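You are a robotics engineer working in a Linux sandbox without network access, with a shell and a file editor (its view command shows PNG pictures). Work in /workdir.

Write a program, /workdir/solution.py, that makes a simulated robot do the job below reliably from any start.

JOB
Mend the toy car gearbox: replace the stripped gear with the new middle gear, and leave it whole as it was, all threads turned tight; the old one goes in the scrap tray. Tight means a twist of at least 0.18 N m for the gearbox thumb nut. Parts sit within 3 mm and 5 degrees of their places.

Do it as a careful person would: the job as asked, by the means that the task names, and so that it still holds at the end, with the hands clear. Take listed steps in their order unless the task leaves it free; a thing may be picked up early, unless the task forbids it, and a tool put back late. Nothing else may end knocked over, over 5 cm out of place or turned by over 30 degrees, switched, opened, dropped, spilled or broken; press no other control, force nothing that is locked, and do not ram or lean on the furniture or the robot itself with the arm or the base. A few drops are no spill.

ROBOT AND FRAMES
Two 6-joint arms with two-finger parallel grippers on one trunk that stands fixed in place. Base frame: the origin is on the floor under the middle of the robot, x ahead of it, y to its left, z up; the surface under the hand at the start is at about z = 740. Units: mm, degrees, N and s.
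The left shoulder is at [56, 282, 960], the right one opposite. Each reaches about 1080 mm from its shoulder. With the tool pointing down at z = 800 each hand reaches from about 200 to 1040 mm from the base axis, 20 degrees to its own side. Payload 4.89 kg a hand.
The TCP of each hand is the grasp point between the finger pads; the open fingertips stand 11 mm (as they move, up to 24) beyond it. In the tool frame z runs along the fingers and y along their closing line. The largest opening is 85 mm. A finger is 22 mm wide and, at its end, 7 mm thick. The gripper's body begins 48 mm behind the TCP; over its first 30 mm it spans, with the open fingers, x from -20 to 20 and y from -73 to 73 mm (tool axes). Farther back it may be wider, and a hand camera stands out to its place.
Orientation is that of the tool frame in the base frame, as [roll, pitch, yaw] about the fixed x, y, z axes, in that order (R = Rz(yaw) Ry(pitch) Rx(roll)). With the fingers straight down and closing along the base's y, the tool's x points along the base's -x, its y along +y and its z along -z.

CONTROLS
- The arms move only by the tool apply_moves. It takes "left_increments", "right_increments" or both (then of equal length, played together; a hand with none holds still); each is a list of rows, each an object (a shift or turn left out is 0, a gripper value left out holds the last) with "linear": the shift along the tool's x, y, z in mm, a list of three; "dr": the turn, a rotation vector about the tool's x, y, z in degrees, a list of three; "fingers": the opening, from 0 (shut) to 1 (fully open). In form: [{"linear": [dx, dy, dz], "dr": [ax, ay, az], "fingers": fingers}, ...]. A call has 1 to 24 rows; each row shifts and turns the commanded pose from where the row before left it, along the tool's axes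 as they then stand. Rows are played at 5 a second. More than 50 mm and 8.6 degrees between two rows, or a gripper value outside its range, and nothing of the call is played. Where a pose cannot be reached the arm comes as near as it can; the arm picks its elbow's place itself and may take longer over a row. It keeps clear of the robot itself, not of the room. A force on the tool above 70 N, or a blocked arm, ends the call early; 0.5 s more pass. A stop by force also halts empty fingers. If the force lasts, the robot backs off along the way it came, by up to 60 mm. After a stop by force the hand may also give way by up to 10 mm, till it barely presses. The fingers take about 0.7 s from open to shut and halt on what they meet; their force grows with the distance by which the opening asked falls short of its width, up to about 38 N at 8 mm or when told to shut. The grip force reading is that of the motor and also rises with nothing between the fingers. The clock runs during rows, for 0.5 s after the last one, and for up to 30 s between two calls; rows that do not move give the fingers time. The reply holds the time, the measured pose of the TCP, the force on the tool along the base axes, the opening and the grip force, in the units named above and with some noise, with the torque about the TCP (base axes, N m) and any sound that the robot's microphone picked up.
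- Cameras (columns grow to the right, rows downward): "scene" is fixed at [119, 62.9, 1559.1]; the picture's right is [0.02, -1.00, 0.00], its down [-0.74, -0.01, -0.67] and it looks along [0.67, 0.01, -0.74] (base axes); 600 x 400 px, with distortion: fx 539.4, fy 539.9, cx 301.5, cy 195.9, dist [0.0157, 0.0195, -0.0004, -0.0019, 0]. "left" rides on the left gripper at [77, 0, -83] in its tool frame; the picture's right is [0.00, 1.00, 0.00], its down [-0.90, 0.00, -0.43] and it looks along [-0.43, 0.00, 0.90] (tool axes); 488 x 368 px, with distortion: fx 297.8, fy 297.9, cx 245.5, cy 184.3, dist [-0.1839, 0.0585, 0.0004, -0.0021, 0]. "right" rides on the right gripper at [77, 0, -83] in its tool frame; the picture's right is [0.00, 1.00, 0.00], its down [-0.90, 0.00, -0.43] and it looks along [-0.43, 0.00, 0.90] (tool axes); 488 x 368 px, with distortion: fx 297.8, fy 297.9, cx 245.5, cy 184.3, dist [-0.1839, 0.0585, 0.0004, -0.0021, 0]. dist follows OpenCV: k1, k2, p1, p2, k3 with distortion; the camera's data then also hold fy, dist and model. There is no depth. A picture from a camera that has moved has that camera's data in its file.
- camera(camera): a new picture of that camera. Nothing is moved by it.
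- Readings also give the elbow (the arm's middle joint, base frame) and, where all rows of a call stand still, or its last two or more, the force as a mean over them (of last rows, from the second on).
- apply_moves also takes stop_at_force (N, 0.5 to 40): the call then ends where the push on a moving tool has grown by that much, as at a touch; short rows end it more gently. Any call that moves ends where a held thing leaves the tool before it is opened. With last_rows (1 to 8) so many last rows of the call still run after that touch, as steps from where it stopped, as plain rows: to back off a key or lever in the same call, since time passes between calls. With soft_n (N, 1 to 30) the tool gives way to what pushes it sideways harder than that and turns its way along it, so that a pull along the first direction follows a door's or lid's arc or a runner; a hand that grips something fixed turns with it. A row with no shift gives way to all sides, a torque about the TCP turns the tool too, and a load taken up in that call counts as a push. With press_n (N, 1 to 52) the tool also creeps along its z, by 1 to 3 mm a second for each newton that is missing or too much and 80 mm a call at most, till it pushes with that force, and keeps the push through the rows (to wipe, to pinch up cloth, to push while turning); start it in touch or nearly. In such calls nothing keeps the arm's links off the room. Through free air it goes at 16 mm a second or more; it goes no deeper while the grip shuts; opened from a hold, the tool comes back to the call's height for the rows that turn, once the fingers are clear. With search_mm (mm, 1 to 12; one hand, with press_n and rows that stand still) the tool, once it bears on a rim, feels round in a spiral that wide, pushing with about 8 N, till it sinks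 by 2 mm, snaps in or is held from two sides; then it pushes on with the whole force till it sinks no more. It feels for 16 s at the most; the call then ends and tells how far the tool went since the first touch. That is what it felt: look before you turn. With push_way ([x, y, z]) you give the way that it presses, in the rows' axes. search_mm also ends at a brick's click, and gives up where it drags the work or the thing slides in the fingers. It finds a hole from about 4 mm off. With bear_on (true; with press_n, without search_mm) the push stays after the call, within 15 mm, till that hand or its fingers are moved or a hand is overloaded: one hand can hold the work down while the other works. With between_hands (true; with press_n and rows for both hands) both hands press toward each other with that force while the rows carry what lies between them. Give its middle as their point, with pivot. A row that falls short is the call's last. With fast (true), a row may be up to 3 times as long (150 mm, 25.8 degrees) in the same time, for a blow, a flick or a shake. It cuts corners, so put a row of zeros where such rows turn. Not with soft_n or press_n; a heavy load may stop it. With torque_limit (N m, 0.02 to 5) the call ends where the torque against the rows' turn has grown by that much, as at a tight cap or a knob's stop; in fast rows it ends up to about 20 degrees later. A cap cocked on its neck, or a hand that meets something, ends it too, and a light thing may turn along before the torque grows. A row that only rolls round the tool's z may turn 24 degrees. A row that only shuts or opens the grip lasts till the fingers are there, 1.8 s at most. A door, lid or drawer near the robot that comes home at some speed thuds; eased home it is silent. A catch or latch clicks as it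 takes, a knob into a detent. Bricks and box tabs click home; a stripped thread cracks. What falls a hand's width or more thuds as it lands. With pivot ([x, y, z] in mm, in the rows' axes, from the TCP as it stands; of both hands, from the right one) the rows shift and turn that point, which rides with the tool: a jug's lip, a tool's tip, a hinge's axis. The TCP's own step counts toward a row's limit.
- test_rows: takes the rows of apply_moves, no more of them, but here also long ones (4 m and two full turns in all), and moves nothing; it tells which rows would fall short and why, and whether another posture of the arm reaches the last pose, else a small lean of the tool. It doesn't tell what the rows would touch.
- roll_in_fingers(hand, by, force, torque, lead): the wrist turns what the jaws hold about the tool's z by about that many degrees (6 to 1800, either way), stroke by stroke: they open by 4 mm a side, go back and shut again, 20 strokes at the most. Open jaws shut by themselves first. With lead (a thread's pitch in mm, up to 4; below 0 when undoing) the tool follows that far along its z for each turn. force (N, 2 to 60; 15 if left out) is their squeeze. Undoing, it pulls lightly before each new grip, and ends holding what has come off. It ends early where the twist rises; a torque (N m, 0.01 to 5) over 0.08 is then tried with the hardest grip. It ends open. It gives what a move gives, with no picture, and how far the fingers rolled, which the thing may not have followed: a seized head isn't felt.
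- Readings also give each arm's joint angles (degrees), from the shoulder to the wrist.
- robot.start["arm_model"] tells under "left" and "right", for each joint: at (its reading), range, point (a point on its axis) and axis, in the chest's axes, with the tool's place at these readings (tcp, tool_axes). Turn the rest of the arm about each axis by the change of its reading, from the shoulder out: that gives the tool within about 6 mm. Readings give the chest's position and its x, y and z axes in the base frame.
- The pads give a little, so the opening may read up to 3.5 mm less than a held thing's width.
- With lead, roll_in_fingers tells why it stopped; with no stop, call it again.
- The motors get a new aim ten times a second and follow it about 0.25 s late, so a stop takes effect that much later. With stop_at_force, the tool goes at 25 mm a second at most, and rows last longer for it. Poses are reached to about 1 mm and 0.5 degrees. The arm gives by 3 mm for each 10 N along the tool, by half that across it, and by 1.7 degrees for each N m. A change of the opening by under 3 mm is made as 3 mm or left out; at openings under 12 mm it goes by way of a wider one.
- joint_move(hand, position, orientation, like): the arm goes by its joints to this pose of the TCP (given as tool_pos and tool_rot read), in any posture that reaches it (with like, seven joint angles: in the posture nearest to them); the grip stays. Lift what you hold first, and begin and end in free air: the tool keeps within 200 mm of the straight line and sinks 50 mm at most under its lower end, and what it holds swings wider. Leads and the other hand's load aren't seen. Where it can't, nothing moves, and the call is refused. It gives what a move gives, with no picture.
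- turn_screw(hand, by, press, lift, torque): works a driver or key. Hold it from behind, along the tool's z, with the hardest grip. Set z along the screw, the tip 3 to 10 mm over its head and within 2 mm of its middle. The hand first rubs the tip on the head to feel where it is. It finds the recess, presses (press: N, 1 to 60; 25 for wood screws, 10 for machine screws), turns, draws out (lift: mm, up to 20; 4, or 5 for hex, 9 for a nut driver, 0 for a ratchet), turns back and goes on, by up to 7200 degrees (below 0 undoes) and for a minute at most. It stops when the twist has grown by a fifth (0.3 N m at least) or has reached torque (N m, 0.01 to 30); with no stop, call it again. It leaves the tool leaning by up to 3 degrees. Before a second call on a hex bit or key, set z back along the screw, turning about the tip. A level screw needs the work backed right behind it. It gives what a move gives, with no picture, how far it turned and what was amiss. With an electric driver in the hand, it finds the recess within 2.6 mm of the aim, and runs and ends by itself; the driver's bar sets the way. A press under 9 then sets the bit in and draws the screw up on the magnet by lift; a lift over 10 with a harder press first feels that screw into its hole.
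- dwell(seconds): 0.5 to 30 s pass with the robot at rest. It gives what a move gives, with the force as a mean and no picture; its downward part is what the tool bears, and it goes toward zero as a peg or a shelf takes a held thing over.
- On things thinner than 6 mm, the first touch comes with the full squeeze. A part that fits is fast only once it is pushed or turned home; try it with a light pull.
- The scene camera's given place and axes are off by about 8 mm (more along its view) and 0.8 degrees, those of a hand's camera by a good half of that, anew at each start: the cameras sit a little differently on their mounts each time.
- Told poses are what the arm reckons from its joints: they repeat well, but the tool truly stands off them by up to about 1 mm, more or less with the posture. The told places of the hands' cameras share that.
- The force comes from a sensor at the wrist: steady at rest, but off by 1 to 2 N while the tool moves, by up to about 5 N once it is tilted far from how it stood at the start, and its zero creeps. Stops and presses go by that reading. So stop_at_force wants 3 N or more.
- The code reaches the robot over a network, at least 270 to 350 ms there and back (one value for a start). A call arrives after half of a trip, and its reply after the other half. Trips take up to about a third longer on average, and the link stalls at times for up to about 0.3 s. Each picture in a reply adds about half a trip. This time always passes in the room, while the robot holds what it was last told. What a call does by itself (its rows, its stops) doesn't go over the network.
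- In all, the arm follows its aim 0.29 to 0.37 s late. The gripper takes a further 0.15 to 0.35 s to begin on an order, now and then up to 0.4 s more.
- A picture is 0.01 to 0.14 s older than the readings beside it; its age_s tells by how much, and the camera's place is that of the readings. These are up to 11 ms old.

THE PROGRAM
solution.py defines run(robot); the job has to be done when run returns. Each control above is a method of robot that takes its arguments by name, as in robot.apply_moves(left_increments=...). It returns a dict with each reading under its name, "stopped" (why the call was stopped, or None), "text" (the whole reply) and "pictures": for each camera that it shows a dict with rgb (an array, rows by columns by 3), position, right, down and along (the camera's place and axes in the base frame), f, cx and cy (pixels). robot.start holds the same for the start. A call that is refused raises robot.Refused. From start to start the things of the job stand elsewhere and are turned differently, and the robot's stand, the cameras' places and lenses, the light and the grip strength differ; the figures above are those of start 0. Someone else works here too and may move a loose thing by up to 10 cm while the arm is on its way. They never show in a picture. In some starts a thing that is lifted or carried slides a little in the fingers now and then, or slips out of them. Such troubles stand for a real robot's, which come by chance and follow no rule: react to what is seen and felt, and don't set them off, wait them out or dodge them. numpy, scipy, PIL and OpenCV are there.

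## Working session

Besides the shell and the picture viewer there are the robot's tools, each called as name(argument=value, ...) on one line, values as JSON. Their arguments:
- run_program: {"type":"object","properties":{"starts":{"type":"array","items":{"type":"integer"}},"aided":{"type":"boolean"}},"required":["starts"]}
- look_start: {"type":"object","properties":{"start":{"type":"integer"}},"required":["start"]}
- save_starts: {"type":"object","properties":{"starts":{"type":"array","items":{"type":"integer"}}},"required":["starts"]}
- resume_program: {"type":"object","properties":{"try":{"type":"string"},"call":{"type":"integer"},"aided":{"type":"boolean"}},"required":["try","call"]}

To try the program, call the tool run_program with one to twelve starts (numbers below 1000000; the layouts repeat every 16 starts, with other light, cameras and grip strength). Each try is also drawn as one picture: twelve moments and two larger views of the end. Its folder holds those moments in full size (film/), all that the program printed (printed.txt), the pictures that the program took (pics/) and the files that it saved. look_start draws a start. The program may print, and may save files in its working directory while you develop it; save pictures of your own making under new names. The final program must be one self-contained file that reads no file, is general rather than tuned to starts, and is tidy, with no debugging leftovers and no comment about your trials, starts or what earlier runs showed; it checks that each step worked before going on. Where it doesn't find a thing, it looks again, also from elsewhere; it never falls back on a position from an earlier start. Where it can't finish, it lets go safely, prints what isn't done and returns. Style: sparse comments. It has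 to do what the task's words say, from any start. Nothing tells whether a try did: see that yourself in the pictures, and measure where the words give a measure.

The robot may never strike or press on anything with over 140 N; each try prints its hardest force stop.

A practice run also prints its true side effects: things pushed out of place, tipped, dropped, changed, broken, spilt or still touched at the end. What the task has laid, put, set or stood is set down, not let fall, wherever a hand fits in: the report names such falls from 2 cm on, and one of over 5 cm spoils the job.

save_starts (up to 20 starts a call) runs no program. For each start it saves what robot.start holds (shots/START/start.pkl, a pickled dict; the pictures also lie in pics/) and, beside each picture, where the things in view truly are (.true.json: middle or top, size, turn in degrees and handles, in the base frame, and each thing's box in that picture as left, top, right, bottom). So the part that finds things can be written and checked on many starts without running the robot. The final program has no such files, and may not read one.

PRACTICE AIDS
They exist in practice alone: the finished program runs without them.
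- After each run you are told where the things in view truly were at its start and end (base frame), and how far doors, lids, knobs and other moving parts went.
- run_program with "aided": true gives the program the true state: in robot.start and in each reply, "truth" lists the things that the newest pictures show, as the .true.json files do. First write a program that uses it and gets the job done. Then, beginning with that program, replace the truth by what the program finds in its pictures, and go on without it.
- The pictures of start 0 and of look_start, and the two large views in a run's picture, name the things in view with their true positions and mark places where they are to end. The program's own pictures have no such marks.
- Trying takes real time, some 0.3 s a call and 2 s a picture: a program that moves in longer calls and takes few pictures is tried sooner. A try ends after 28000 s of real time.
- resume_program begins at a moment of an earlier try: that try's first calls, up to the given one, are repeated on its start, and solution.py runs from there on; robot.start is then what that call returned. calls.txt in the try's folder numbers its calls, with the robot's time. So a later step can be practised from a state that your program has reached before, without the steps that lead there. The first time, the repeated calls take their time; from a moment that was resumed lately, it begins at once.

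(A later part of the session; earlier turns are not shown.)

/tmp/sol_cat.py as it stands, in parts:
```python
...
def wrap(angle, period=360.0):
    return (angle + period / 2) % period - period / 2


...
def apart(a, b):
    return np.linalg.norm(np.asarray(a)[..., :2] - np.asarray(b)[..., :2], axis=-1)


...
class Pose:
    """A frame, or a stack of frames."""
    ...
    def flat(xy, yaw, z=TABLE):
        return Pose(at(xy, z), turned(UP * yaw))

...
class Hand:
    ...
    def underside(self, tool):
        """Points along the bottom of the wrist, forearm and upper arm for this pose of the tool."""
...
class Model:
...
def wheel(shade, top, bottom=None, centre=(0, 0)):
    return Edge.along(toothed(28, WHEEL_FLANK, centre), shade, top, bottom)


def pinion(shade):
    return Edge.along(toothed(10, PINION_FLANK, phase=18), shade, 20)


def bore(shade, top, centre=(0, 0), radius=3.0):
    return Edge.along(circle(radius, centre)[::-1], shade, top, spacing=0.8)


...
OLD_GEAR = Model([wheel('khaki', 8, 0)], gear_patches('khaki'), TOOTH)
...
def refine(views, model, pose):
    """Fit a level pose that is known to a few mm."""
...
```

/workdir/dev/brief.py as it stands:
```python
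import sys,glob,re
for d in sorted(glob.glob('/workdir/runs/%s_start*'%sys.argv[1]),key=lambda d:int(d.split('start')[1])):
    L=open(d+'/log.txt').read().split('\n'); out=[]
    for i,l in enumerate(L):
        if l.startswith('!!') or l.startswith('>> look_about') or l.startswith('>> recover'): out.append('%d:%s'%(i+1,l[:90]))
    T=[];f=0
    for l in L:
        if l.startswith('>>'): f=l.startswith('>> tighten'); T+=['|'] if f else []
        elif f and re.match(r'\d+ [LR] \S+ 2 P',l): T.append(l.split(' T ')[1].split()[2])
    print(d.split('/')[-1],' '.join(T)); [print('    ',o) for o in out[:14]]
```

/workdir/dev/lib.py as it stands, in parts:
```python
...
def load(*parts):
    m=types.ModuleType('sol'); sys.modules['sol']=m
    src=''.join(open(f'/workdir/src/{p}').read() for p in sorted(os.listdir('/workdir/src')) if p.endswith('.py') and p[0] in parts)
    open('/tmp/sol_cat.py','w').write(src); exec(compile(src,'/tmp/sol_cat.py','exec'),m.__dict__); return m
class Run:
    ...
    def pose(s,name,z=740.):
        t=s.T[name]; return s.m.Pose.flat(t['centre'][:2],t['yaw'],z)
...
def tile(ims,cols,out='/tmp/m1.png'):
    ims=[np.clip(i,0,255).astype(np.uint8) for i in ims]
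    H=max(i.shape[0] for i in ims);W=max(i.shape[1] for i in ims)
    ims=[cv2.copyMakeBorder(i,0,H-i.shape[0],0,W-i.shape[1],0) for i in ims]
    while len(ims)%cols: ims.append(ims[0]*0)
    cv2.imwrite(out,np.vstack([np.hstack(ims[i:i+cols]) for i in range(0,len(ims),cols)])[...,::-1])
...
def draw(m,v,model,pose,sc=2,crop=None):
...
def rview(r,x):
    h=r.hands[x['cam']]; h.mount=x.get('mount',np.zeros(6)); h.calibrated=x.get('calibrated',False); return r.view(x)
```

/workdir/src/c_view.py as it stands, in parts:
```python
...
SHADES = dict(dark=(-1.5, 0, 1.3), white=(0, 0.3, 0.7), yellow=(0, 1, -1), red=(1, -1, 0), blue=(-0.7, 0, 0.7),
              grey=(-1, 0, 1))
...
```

```bash
cd /workdir && python3 dev/brief.py 022; n=$(grep -n '!!' runs/022_start3/log.txt | head -1 | cut -d: -f1); sed -n "$((n-22)),$((n+62))p" runs/022_start3/log.txt | cut -c1-290
```

```text
022_start2 | 0.22 0.19 0.23 0.34 | 0.27 0.32
022_start3 
     195:!! scrap Setback('the left arm was stopped on its way')
     218:>> look_about left stripped gear
     252:!! take_hold Setback('the stripped gear does not lie level')
     254:>> look_about right stripped gear
     287:!! take_hold Setback('the right arm was stopped on its way')
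     289:>> look_about right stripped gear
     343:>> look_about left stripped gear
     361:!! take_hold Setback('the stripped gear does not lie level')
     363:>> look_about left stripped gear
     410:>> look_about left stripped gear
     428:!! take_hold Setback('the stripped gear does not lie level')
     430:>> look_about right stripped gear
     484:>> look_about left stripped gear
     502:!! take_hold Setback('the stripped gear does not lie level')
022_start14 | 0.2 0.31 | 0.23 0.34
     258:>> look_about left drive gear
022_start15 | 0.21 0.19 0.24 0.32 | 0.23 0.29
129 L 375.8 12 P 708.4 163.2 775.8 R -179.9 0.0 48.0 F -0.8 -0.3 0.6 T 0.04 -0.12 -0.02 gap 20.8 35.7 stopped in row 10 (left hand): the force on the tool changed by as much as was asked; the commanded pose now lies on the row's line, as far along as the tool got 
    above 0.2
>> let_go left
130 L 377.8 3 P 708.4 163.2 775.8 R -179.9 0.0 47.9 F -0.86 0.02 0.51 T -0.03 -0.12 -0.01 gap 35.9 0.0  
131 L 379.5 4 P 708.4 163.5 817.5 R -179.9 0.0 48.0 F -0.2 0.1 -0.2 T -0.03 -0.02 -0.02 gap 35.9 0.1  
>> scrap 
>> take_hold left stripped gear
132 L 381.7 6 P 742.8 27.2 834.1 R -179.9 -0.1 30.3 F -0.1 0.3 0.9 T -0.02 -0.02 -0.01 gap 35.9 0.1  
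133 camera left ['base 734 18 766 y48 t0', 'middl 807 -141 750 y-28 t0', 'drive 708 163 754 y48 t0', 'cover 724 -245 786 y-12 t0', 'nut 819 132 748 y-146 t0', 'nut 668 92 748 y168 t0', 'strip 743 27 768 y48 t0', 'scrap 930 120 751 y90 t0']
    search OPEN_BOX -> (730.1 21.4 740.0 y48.1 t0.0) score 0.60
    fit OPEN_BOX (730.1 21.4 740.0 y48.1 t0.0) -> (733.3 18.3 740.0 y48.3 t0.0) share 0.99
    fit OPEN_BOX (734.1 17.4 740.0 y48.1 t0.0) -> (733.3 18.3 740.0 y48.3 t0.0) share 0.99
134 L 383.7 3 P 742.2 27.7 834.0 R -179.9 -0.1 30.3 F -0.31 0.38 0.82 T -0.06 -0.06 -0.02 gap 35.9 0.0  
135 L 386.2 8 P 742.1 27.5 806.0 R -179.9 -0.1 30.3 F -0.29 -0.07 0.53 T 0.0 -0.02 0.0 gap 35.9 0.1  
136 L 387.6 2 P 741.3 28.1 805.9 R -179.9 -0.1 30.3 F -0.2 0.1 0.3 T -0.03 -0.04 -0.01 gap 35.9 0.1  
137 L 388.9 2 P 742.0 27.4 806.1 R -179.9 -0.1 30.3 F 0.0 0.6 0.1 T -0.1 -0.01 -0.03 gap 35.9 0.0  
138 L 390.2 2 P 742.9 28.0 806.0 R -179.9 -0.1 30.3 F -0.7 0.2 -0.4 T -0.03 -0.12 -0.02 gap 35.9 0.0  
139 L 392.5 7 P 742.2 28.6 792.2 R -179.9 -0.1 30.3 F 0.76 0.24 0.51 T -0.03 0.09 -0.01 gap 35.9 0.1  
140 L 394.7 3 P 742.2 28.6 792.3 R -179.9 -0.1 30.3 F 0.59 0.3 0.84 T -0.03 0.04 -0.01 gap 22.7 35.3  
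>> lift left stripped gear
141 L 397.4 9 P 741.9 28.5 838.5 R -179.9 -0.1 30.3 F -0.5 0.3 -0.6 T -0.04 -0.1 -0.02 gap 22.7 35.5  
142 L 402.3 21 P 921.0 113.0 836.5 R 179.0 -0.3 44.2 F -0.4 0.7 0.2 T -0.08 -0.07 -0.02 gap 22.7 36.0 stopped in row 21 (left hand): the arm was blocked (upper arm on something outside); the commanded pose is now the measured one ['the left upper arm leant on something, up to 73 N', 'harde
!! scrap Setback('the left arm was stopped on its way')
>> tidy 
>> set_aside left
143 L 406.5 16 P 845.3 -35.6 798.9 R 179.0 -0.3 44.2 F -0.9 0.1 -0.1 T -0.01 -0.14 -0.01 gap 22.7 35.9  ['the left upper arm leant on something, up to 21 N', 'hardest press of base, trunk or arm so far: 70 N', 'stops so far: 1']
>> touch_down left
144 L 410.7 17 P 847.6 -36.0 779.2 R 178.6 -0.5 44.2 F -0.67 -0.01 2.19 T 0.02 -0.08 -0.03 gap 22.7 35.8 stopped in row 17 (left hand): the force on the tool changed by as much as was asked; the commanded pose now lies on the row's line, as far along as the tool got ['the left upper arm le
    above 4.9
>> let_go left
145 L 412.7 3 P 847.6 -35.3 778.1 R 178.4 -0.6 44.3 F -0.42 -0.29 0.28 T 0.03 -0.07 -0.01 gap 36.5 0.0  ['the left upper arm leant on something, up to 44 N', 'hardest press of base, trunk or arm so far: 70 N', 'stops so far: 1']
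146 L 414.4 4 P 846.7 -35.4 818.4 R 179.4 -0.3 44.4 F -0.3 0.4 -0.1 T -0.03 -0.05 -0.04 gap 36.5 0.1  ['the left upper arm leant on something, up to 37 N', 'hardest press of base, trunk or arm so far: 70 N', 'stops so far: 1']
>> inspect left gearbox
147 L 416.5 6 P 731.8 19.2 870.5 R 179.6 -0.1 48.1 F -0.1 -0.5 0.6 T 0.09 -0.04 -0.02 gap 85.3 0.0  ['the left upper arm leant on something, up to 21 N', 'hardest press of base, trunk or arm so far: 70 N', 'stops so far: 1']
148 camera left ['base 733 18 766 y49 t0', 'middl 807 -141 750 y-28 t0', 'drive 708 163 754 y48 t0', 'cover 724 -245 786 y-12 t0', 'nut 819 132 748 y-146 t0', 'nut 668 92 748 y168 t0', 'strip 849 -37 750 y62 t0', 'scrap 930 120 751 y90 t0']
    search OPEN_BOX -> (733.3 22.3 740.0 y48.3 t0.0) score 0.80
    fit OPEN_BOX (733.3 22.3 740.0 y48.3 t0.0) -> (733.3 19.1 740.0 y48.5 t0.0) share 0.94
    fit OPEN_BOX (733.3 18.3 740.0 y48.3 t0.0) -> (733.3 19.1 740.0 y48.5 t0.0) share 0.94
>> scrap 
>> take_hold left stripped gear
149 L 419.2 6 P 847.8 -39.9 833.5 R 179.3 -0.2 44.4 F -0.7 0.0 0.2 T 0.0 -0.11 -0.01 gap 36.5 0.0  ['the left upper arm leant on something, up to 49 N', 'hardest press of base, trunk or arm so far: 70 N', 'stops so far: 1']
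150 camera left ['base 733 18 766 y49 t0', 'middl 807 -141 750 y-28 t0', 'drive 708 163 754 y48 t0', 'cover 724 -245 786 y-12 t0', 'nut 819 132 748 y-146 t0', 'nut 668 92 748 y168 t0', 'strip 889 -79 750 y62 t0', 'scrap 930 120 751 y90 t0']
    search OLD_GEAR -> (844.0 -24.9 740.0 y62.2 t0.0) score 0.00
    fit OLD_GEAR (843.2 -23.4 740.0 y57.4 t0.0) -> (843.2 -23.4 740.0 y57.4 t0.0) share 0.00
    fit OLD_GEAR (846.5 -39.1 740.0 y68.6 t0.0) -> (846.3 -39.6 740.0 y68.4 t0.0) share 0.00
>> look_about left stripped gear
151 L 422.0 4 P 837.6 -28.6 894.2 R 179.7 -0.2 38.5 F -0.7 0.2 -0.3 T -0.01 -0.1 -0.02 gap 85.3 0.1  ['the left upper arm leant on something, up to 47 N', 'hardest press of base, trunk or arm so far: 70 N', 'stops so far: 1']
152 camera left ['base 733 18 766 y49 t0', 'middl 807 -141 750 y-28 t0', 'drive 708 163 754 y48 t0', 'cover 724 -245 786 y-12 t0', 'nut 819 132 748 y-146 t0', 'nut 668 92 748 y168 t0', 'strip 889 -79 750 y62 t0', 'scrap 930 120 751 y90 t0']
153 L 427.1 18 P 837.2 -30.0 899.5 R 179.9 0.2 158.0 F -0.8 0.3 0.2 T -0.05 -0.14 0.0 gap 85.3 0.1  ['hardest press of base, trunk or arm so far: 70 N', 'stops so far: 1']
154 camera left ['base 733 18 766 y49 t0', 'middl 807 -141 750 y-28 t0', 'drive 708 163 754 y48 t0', 'cover 724 -245 786 y-12 t0', 'nut 819 132 748 y-146 t0', 'nut 668 92 748 y168 t0', 'strip 889 -79 750 y62 t0', 'scrap 930 120 751 y90 t0']
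155 L 432.2 19 P 836.8 -30.7 898.7 R -179.9 0.0 -81.8 F -0.7 0.0 0.0 T 0.01 -0.11 -0.01 gap 85.3 0.1  ['hardest press of base, trunk or arm so far: 70 N', 'stops so far: 1']
156 camera left ['base 733 18 766 y49 t0', 'middl 807 -141 750 y-28 t0', 'drive 708 163 754 y48 t0', 'cover 724 -245 786 y-12 t0', 'nut 819 132 748 y-146 t0', 'nut 668 92 748 y168 t0', 'strip 889 -79 750 y62 t0', 'scrap 930 120 751 y90 t0']
    search OLD_GEAR -> (890.0 -78.9 740.0 y62.2 t0.0) score 0.81
    fit OLD_GEAR (889.2 -78.9 740.0 y62.2 t0.0) -> (889.4 -78.6 740.0 y61.9 t0.0) share 0.33
    fit OLD_GEAR (845.0 -36.1 740.0 y59.0 t0.0) -> (845.0 -36.1 740.0 y59.0 t0.0) share 0.00
    search OLD_GEAR -> (890.0 -78.9 740.0 y62.2 t0.0) score 0.81
    search OLD_GEAR -> (888.0 -76.9 749.0 y62.2 t0.0) score 0.74
    search OLD_GEAR -> (886.0 -74.9 758.0 y62.2 t0.0) score 0.62
    search OLD_GEAR -> (884.0 -74.9 767.0 y62.2 t0.0) score 0.49
    search OLD_GEAR -> (880.0 -72.9 776.0 y62.2 t0.0) score 0.35
    search OLD_GEAR -> (872.0 -68.9 785.0 y62.2 t0.0) score 0.26
    search OLD_GEAR -> (870.0 -64.9 794.0 y62.2 t0.0) score 0.20
157 L 434.4 3 P 830.3 -41.7 898.9 R -179.9 0.0 -82.9 F -0.6 0.7 0.7 T -0.09 -0.1 -0.01 gap 85.3 0.0  ['hardest press of base, trunk or arm so far: 70 N', 'stops so far: 1']
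158 camera left ['base 733 18 766 y49 t0', 'middl 807 -141 750 y-28 t0', 'drive 708 163 754 y48 t0', 'cover 724 -245 786 y-12 t0', 'nut 819 132 748 y-146 t0', 'nut 668 92 748 y168 t0', 'strip 889 -79 750 y62 t0', 'scrap 930 120 751 y90 t0']
159 L 439.6 19 P 830.2 -42.7 899.5 R -179.7 0.1 157.0 F -0.7 0.3 0.2 T -0.05 -0.09 -0.01 gap 85.3 0.1  ['hardest press of base, trunk or arm so far: 70 N', 'stops so far: 1']
160 camera left ['base 733 18 766 y49 t0', 'middl 807 -141 750 y-28 t0', 'drive 708 163 754 y48 t0', 'cover 724 -245 786 y-12 t0', 'nut 819 132 748 y-146 t0', 'nut 668 92 748 y168 t0', 'strip 889 -79 750 y62 t0', 'scrap 930 120 751 y90 t0']
161 L 444.8 19 P 830.1 -42.5 899.3 R -179.9 0.2 37.1 F -0.7 0.2 0.4 T -0.03 -0.1 -0.03 gap 85.3 0.0  ['hardest press of base, trunk or arm so far: 70 N', 'stops so far: 1']
162 camera left ['base 733 18 766 y49 t0', 'middl 807 -141 750 y-28 t0', 'drive 708 163 754 y48 t0', 'cover 724 -245 786 y-12 t0', 'nut 819 132 748 y-146 t0', 'nut 668 92 748 y168 t0', 'strip 889 -79 750 y62 t0', 'scrap 930 120 751 y90 t0']
    search OLD_GEAR -> (890.0 -78.9 740.0 y62.2 t0.0) score 0.81
    fit OLD_GEAR (889.2 -78.9 740.0 y62.2 t0.0) -> (889.5 -78.6 740.0 y61.8 t0.0) share 0.34
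    fit OLD_GEAR (889.2 -78.9 740.0 y62.2 t0.0) -> (889.5 -78.6 740.0 y61.8 t0.0) share 0.34
    search OLD_GEAR -> (890.0 -78.9 740.0 y62.2 t0.0) score 0.81
    search OLD_GEAR -> (888.0 -76.9 749.0 y62.2 t0.0) score 0.74
    search OLD_GEAR -> (886.0 -76.9 758.0 y62.2 t0.0) score 0.62
    search OLD_GEAR -> (884.0 -74.9 767.0 y62.2 t0.0) score 0.49
    search OLD_GEAR -> (880.0 -74.9 776.0 y62.2 t0.0) score 0.36
    search OLD_GEAR -> (872.0 -72.9 785.0 y62.2 t0.0) score 0.27
    search OLD_GEAR -> (868.0 -68.9 794.0 y62.2 t0.0) score 0.21
    tumble OLD_GEAR (890.0 -78.9 740.0 y62.2 t0.0) -> (890.0 -79.4 740.0 y62.2 t9.0) score 0.89
!! take_hold Setback('the stripped gear does not lie level')
>> tidy 
>> look_about right stripped gear
163 L 451.4 24 P 438.2 464.5 1148.4 R -179.7 0.1 164.0 F -0.1 0.5 0.1 T -0.05 -0.04 -0.02 gap 85.3 0.0  ['hardest press of base, trunk or arm so far: 70 N', 'stops so far: 1']
164 L 452.9 3 P 400.2 520.7 1147.8 R -179.6 0.1 -180.0 F -0.8 0.2 0.2 T -0.02 -0.13 0.0 gap 85.3 0.0  ['hardest press of base, trunk or arm so far: 70 N', 'stops so far: 1']
165 R 458.1 21 P 888.8 -77.7 899.9 R -179.9 -0.1 -46.2 F -0.5 0.0 0.2 T -0.01 -0.09 0.01 gap 85.3 0.0  ['hardest press of base, trunk or arm so far: 70 N', 'stops so far: 1']
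```

View /workdir/runs/022_start3/film.png

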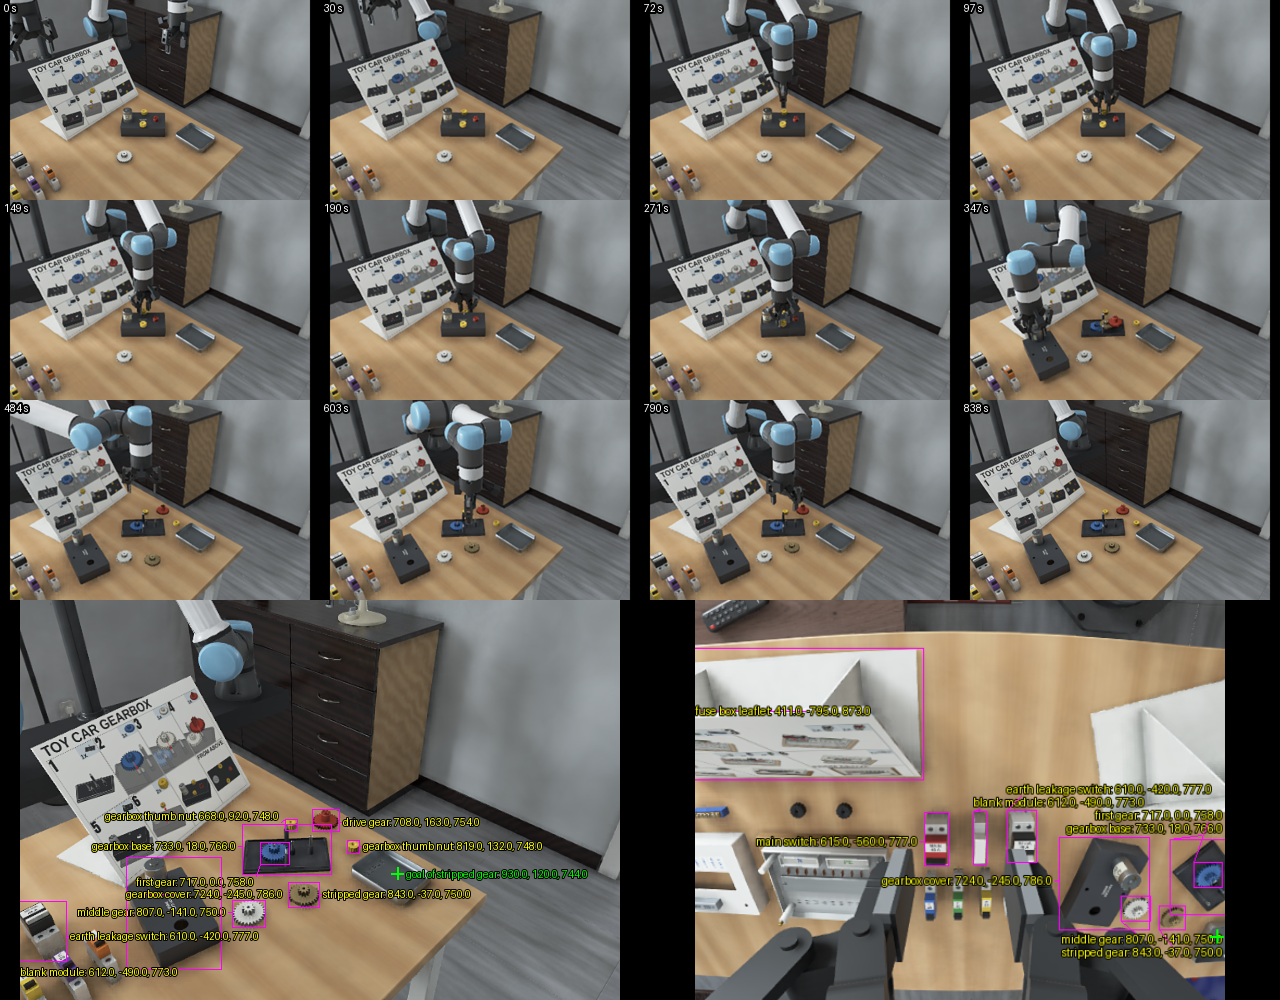

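```bash
cd /workdir && grep -c "leant" runs/02[012]_start*/log.txt | grep -v ":0"; grep "LEAFLET" runs/022_start3/log.txt; grep "leant" runs/022_start3/log.txt | sed -E 's/F .*\[/[/' | cut -c1-150 | head -40; cat > /tmp/v6.py <<'E'
import sys; sys.path.insert(0,'/workdir/dev')
from lib import *
m=load(*'abcdef')
r=Run(m,'/workdir/runs/022_start3')
for x in r.shots:
    if x['n'] in (133,148,150,152,154,166): 
        h=r.hands[x['cam']]; h.reply=x['read']; U=h.underside(h.pose)
        print(x['n'],x['cam'],h.pose.origin,'elbow',x['read'][x['cam']+'_elbow'],'model upper end',(U[15]+[0,0,55]).round(),x['read'][x['cam']+'_joint angles'])
print(r.T['gearbox leaflet'])
print(r.shots[0]['read']['arm_model']['left'])
E
python3 /tmp/v6.py
```

```text
runs/022_start3/log.txt:25
    search LEAFLET -> (554.0 -30.0 740.0 y98.0 t0.0) score 0.46
142 L 402.3 21 P 921.0 113.0 836.5 R 179.0 -0.3 44.2 ['the left upper arm leant on something, up to 73 N', 'hardest press of base, trunk or arm so far
143 L 406.5 16 P 845.3 -35.6 798.9 R 179.0 -0.3 44.2 ['the left upper arm leant on something, up to 21 N', 'hardest press of base, trunk or arm so far
144 L 410.7 17 P 847.6 -36.0 779.2 R 178.6 -0.5 44.2 ['the left upper arm leant on something, up to 55 N', 'hardest press of base, trunk or arm so far
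145 L 412.7 3 P 847.6 -35.3 778.1 R 178.4 -0.6 44.3 ['the left upper arm leant on something, up to 44 N', 'hardest press of base, trunk or arm so far:
146 L 414.4 4 P 846.7 -35.4 818.4 R 179.4 -0.3 44.4 ['the left upper arm leant on something, up to 37 N', 'hardest press of base, trunk or arm so far:
147 L 416.5 6 P 731.8 19.2 870.5 R 179.6 -0.1 48.1 ['the left upper arm leant on something, up to 21 N', 'hardest press of base, trunk or arm so far: 
149 L 419.2 6 P 847.8 -39.9 833.5 R 179.3 -0.2 44.4 ['the left upper arm leant on something, up to 49 N', 'hardest press of base, trunk or arm so far:
151 L 422.0 4 P 837.6 -28.6 894.2 R 179.7 -0.2 38.5 ['the left upper arm leant on something, up to 47 N', 'hardest press of base, trunk or arm so far:
179 R 488.9 10 P 881.3 -86.7 884.8 R 179.0 15.9 -62.1 ['right hand out of reach, approached as far as the arm can: row 9 (row 9: joint 3 at its end (1
210 L 575.4 22 P 843.3 -38.8 822.0 R 179.8 0.1 115.9 ['the left upper arm leant on something, up to 33 N', 'hardest press of base, trunk or arm so far
212 L 579.4 13 P 836.4 -30.6 897.1 R 179.8 0.0 38.3 ['the left upper arm leant on something, up to 28 N', 'hardest press of base, trunk or arm so far:
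230 L 619.8 4 P 844.9 -38.9 806.6 R 179.7 0.4 115.8 ['the left upper arm leant on something, up to 41 N', 'hardest press of base, trunk or arm so far:
231 L 624.6 20 P 847.0 -40.4 782.6 R 179.4 1.1 115.7 ['the left upper arm leant on something, up to 74 N', 'hardest press of base, trunk or arm so far
232 L 626.6 3 P 846.7 -39.8 783.0 R 179.3 0.9 115.8 ['the left upper arm leant on something, up to 60 N', 'hardest press of base, trunk or arm so far:
233 L 628.3 4 P 846.4 -39.5 822.2 R 179.7 0.6 115.9 ['the left upper arm leant on something, up to 60 N', 'hardest press of base, trunk or arm so far:
234 L 631.8 13 P 732.5 19.6 870.2 R 179.6 0.1 48.4 ['the left upper arm leant on something, up to 46 N', 'hardest press of base, trunk or arm so far: 
236 L 634.5 6 P 846.3 -41.1 833.4 R 179.6 -0.1 43.7 ['the left upper arm leant on something, up to 55 N', 'hardest press of base, trunk or arm so far:
238 L 637.4 4 P 836.2 -31.7 893.8 R -180.0 0.1 38.3 ['the left upper arm leant on something, up to 55 N', 'hardest press of base, trunk or arm so far:
288 L 771.5 4 P 835.8 -34.5 912.3 R -178.9 -1.5 38.2 ['left hand out of reach, approached as far as the arm can: row 1 (row 1: joint 3 at its end (1 i
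312 L 823.1 5 P 835.4 -31.2 925.0 R -176.3 -7.8 38.0 ['left hand out of reach, approached as far as the arm can: row 2 (row 2: joint 3 at its end (1 i
313 L 824.5 10 P 836.9 -32.0 916.8 R -176.0 -8.8 39.2 ['the left upper arm leant on something, up to 72 N', 'hardest press of base, trunk or arm so fa
314 L 827.7 24 P 841.5 -33.3 879.7 R -175.4 -10.5 39.3 ['the left upper arm leant on something, up to 81 N', 'hardest press of base, trunk or arm so f
315 L 829.6 3 P 842.4 -32.8 881.7 R -175.8 -10.7 39.5 ['the left upper arm leant on something, up to 51 N', 'hardest press of base, trunk or arm so fa
316 L 830.9 3 P 843.7 -32.2 900.9 R -175.9 -11.5 39.6 ['left hand out of reach, approached as far as the arm can: row 2 (row 2: joint 3 at its end (1 
317 L 836.6 24 P 451.6 437.9 1136.7 R -179.6 1.2 157.1 ['the left upper arm leant on something, up to 46 N', 'hardest press of base, trunk or arm so f
133 left [742.8  27.2 834.1] elbow [358.2, 303.1, 1239.1] model upper end [ 313.  180. 1240.] [20.2, 48.9, 0.0, 65.7, 114.6, 90.1, -129.5]
148 left [731.8  19.2 870.5] elbow [342.1, 304.8, 1256.0] model upper end [ 295.  182. 1257.] [20.9, 45.8, 0.0, 65.8, 112.0, 90.0, -110.9]
150 left [847.8 -39.9 833.5] elbow [436.0, 262.9, 1081.0] model upper end [ 387.  141. 1082.] [21.7, 73.4, 0.0, 17.7, 91.8, 89.8, -113.9]
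152 left [837.6 -28.6 894.2] elbow [425.0, 269.0, 1117.9] model upper end [ 377.  148. 1118.] [21.4, 68.2, 0.0, 19.2, 87.7, 90.0, -120.1]
154 left [837.2 -30.  899.5] elbow [426.2, 268.0, 1114.1] model upper end [ 378.  146. 1114.] [21.5, 68.7, 0.0, 17.3, 86.3, 90.1, -0.4]
166 right [888.8 -77.7 899.9] elbow [442.0, -319.1, 1116.9] model upper end [ 410. -191. 1117.] [13.9, 68.3, 0.0, 18.1, 86.5, 90.1, -119.9]
{'name': 'gearbox leaflet', 'centre': [461.0, -48.0, 873.0], 'size': [420.0, 193.0, 265.0], 'yaw': 97.0, 'tilt': 0, 'foot_top_z': [740.0, 1005.0]}
{'at': [3.8, 23.04, 0.01, 79.39, 102.41, 89.98, 3.8], 'range': [[-170.0, 170.0], [-95.0, 112.0], [0.0, 0.0], [2.0, 164.0], [-66.0, 273.0], [-170.0, 170.0], [-175.0, 175.0]], 'point': [[60.0, 420.0, 0.0], [50.8, 282.3, 0.0], [50.8, 282.3, 0.0], [225.5, 402.0, 391.1], [607.5, 376.6, 306.7], [599.1, 249.9, 306.7], [698.8, 243.2, 206.7]], 'axis': [[0.0, 0.0, -1.0], [0.0663, 0.9978, 0.0], [0.0, 0.0, 0.0], [0.0663, 0.9978, 0.0], [-0.0663, -0.9978, 0.0], [0.9978, -0.0663, -0.0004], [0.0004, 0.0003, 1.0]], 'slides': [False, False, False, False, False, False, False], 'tcp': [698.7, 243.2, 64.6], 'tool_axes': [[-1.0, 0.0, 0.0004], [0.0, 1.0, -0.0003], [-0.0004, -0.0003, -1.0]]}
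```

```bash
cd /workdir && grep -n "^179 R" runs/022_start3/log.txt | cut -c1-700; cat > /tmp/v7.py <<'E'
import sys; sys.path.insert(0,'/workdir/dev')
from lib import *
m=load(*'abcdef')
r=Run(m,'/workdir/runs/022_start3')
ims=[]
for name,mix in (('khaki',None),('a',(-1,0,0)),('b',(-2,1.7,0)),('c',(-2,1,0.7)),('dark',None)):
    if mix: m.SHADES[name]=mix
    for flank in (0,1):
        M=m.Model([m.wheel(name,8,0 if flank else None)],m.OLD_GEAR.patches,m.TOOTH); out=[]
        for x in r.shots:
            T={t['name']:t for t in x['truth'] or []}
            t=T.get('stripped gear')
            if x['cam']=='scene' or not t or t['centre'][2]!=750 or not x.get('calibrated'): continue
            v=rview(r,x)
            if m.apart(v.tool.origin,t['centre'])>30: continue
            q,s=m.refine([v],M,m.Pose.flat(np.array(t['centre'][:2])+1,t['yaw']))
            out.append((s,m.apart(q.origin,t['centre']),v.tool.origin[2]))
            if name=='khaki' and flank and len(ims)<6 and len(out)%3==0: ims.append(draw(m,v,M,q,4,400))
        out=np.array(out); print(name,flank,len(out),np.percentile(out[:,0],[0,25,50,100]).round(2),out[:,1].max().round(1))
tile(ims,3)
E
python3 /tmp/v7.py
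```

```text
286:179 R 488.9 10 P 881.3 -86.7 884.8 R 179.0 15.9 -62.1 F 0.5 0.4 -0.9 T -0.04 0.07 0.03 gap 48.3 0.0 stopped in row 10 (right hand): the arm was blocked (upper arm on something outside); the commanded pose is now the measured one ['right hand out of reach, approached as far as the arm can: row 9 (row 9: joint 3 at its end (1 is at the shoulder); short by 5.0 mm and 1.0 degrees)', 'the right upper arm leant on something, up to 76 N', 'hardest press of base, trunk or arm so far: 73 N', 'stops so far: 2']
khaki 0 36 [0.27 0.38 0.4  0.54] 1.5
khaki 1 36 [0.22 0.33 0.36 0.45] 1.5
a 0 36 [0.22 0.32 0.34 0.42] 3.3
a 1 36 [0.13 0.18 0.25 0.33] 4.5
b 0 36 [0.13 0.15 0.18 0.26] 3.2
b 1 36 [0.09 0.1  0.12 0.18] 3.4
c 0 36 [0.15 0.19 0.22 0.28] 3.3
c 1 36 [0.09 0.12 0.14 0.22] 3.9
dark 0 36 [0.04 0.13 0.15 0.23] 3.8
dark 1 36 [0.06 0.09 0.1  0.16] 3.1
```

View /tmp/m1.png

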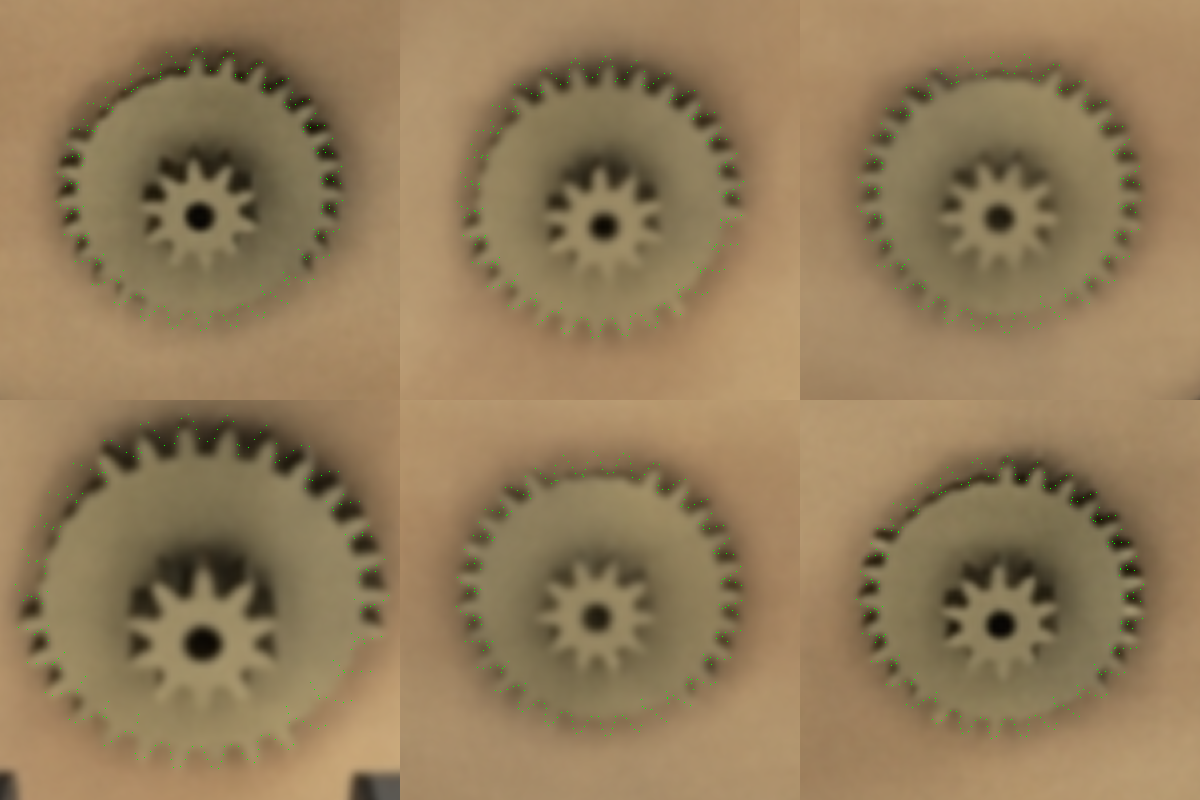

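```bash
cd /workdir && cat > /tmp/v7.py <<'E'
import sys; sys.path.insert(0,'/workdir/dev')
from lib import *
m=load(*'abcdef')
r=Run(m,'/workdir/runs/022_start3')
for name,mix in (('white',None),('a',(0,1,0)),('b',(-2,3.3,0)),('c',(-3,5,-0.5))):
    if mix: m.SHADES[name]=mix
    for k,M in enumerate((m.Model([m.wheel(name,8),m.pinion(name),m.bore(name,20)],m.OLD_GEAR.patches,180),)):
        out=[]
        for x in r.shots:
            T={t['name']:t for t in x['truth'] or []}
            t=T.get('stripped gear')
            if x['cam']=='scene' or not t or t['centre'][2]!=750 or not x.get('calibrated'): continue
            v=rview(r,x)
            if m.apart(v.tool.origin,t['centre'])>30: continue
            q,s=m.refine([v],M,m.Pose.flat(np.array(t['centre'][:2])+1,t['yaw']+40))
            out.append((s,m.apart(q.origin,t['centre']),abs(m.wrap(q.yaw-t['yaw'],36))))
        out=np.array(out); print(name,k,len(out),np.percentile(out[:,0],[0,25,50,100]).round(2),out[:,1].max().round(1),out[:,2].max().round(1))
E
python3 /tmp/v7.py
```

```text
white 0 36 [0.54 0.59 0.6  0.72] 1.3 2.9
a 0 36 [0.55 0.61 0.63 0.74] 1.3 2.9
b 0 36 [0.67 0.71 0.73 0.8 ] 1.2 2.9
c 0 36 [0.72 0.75 0.77 0.83] 1.2 2.9
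```

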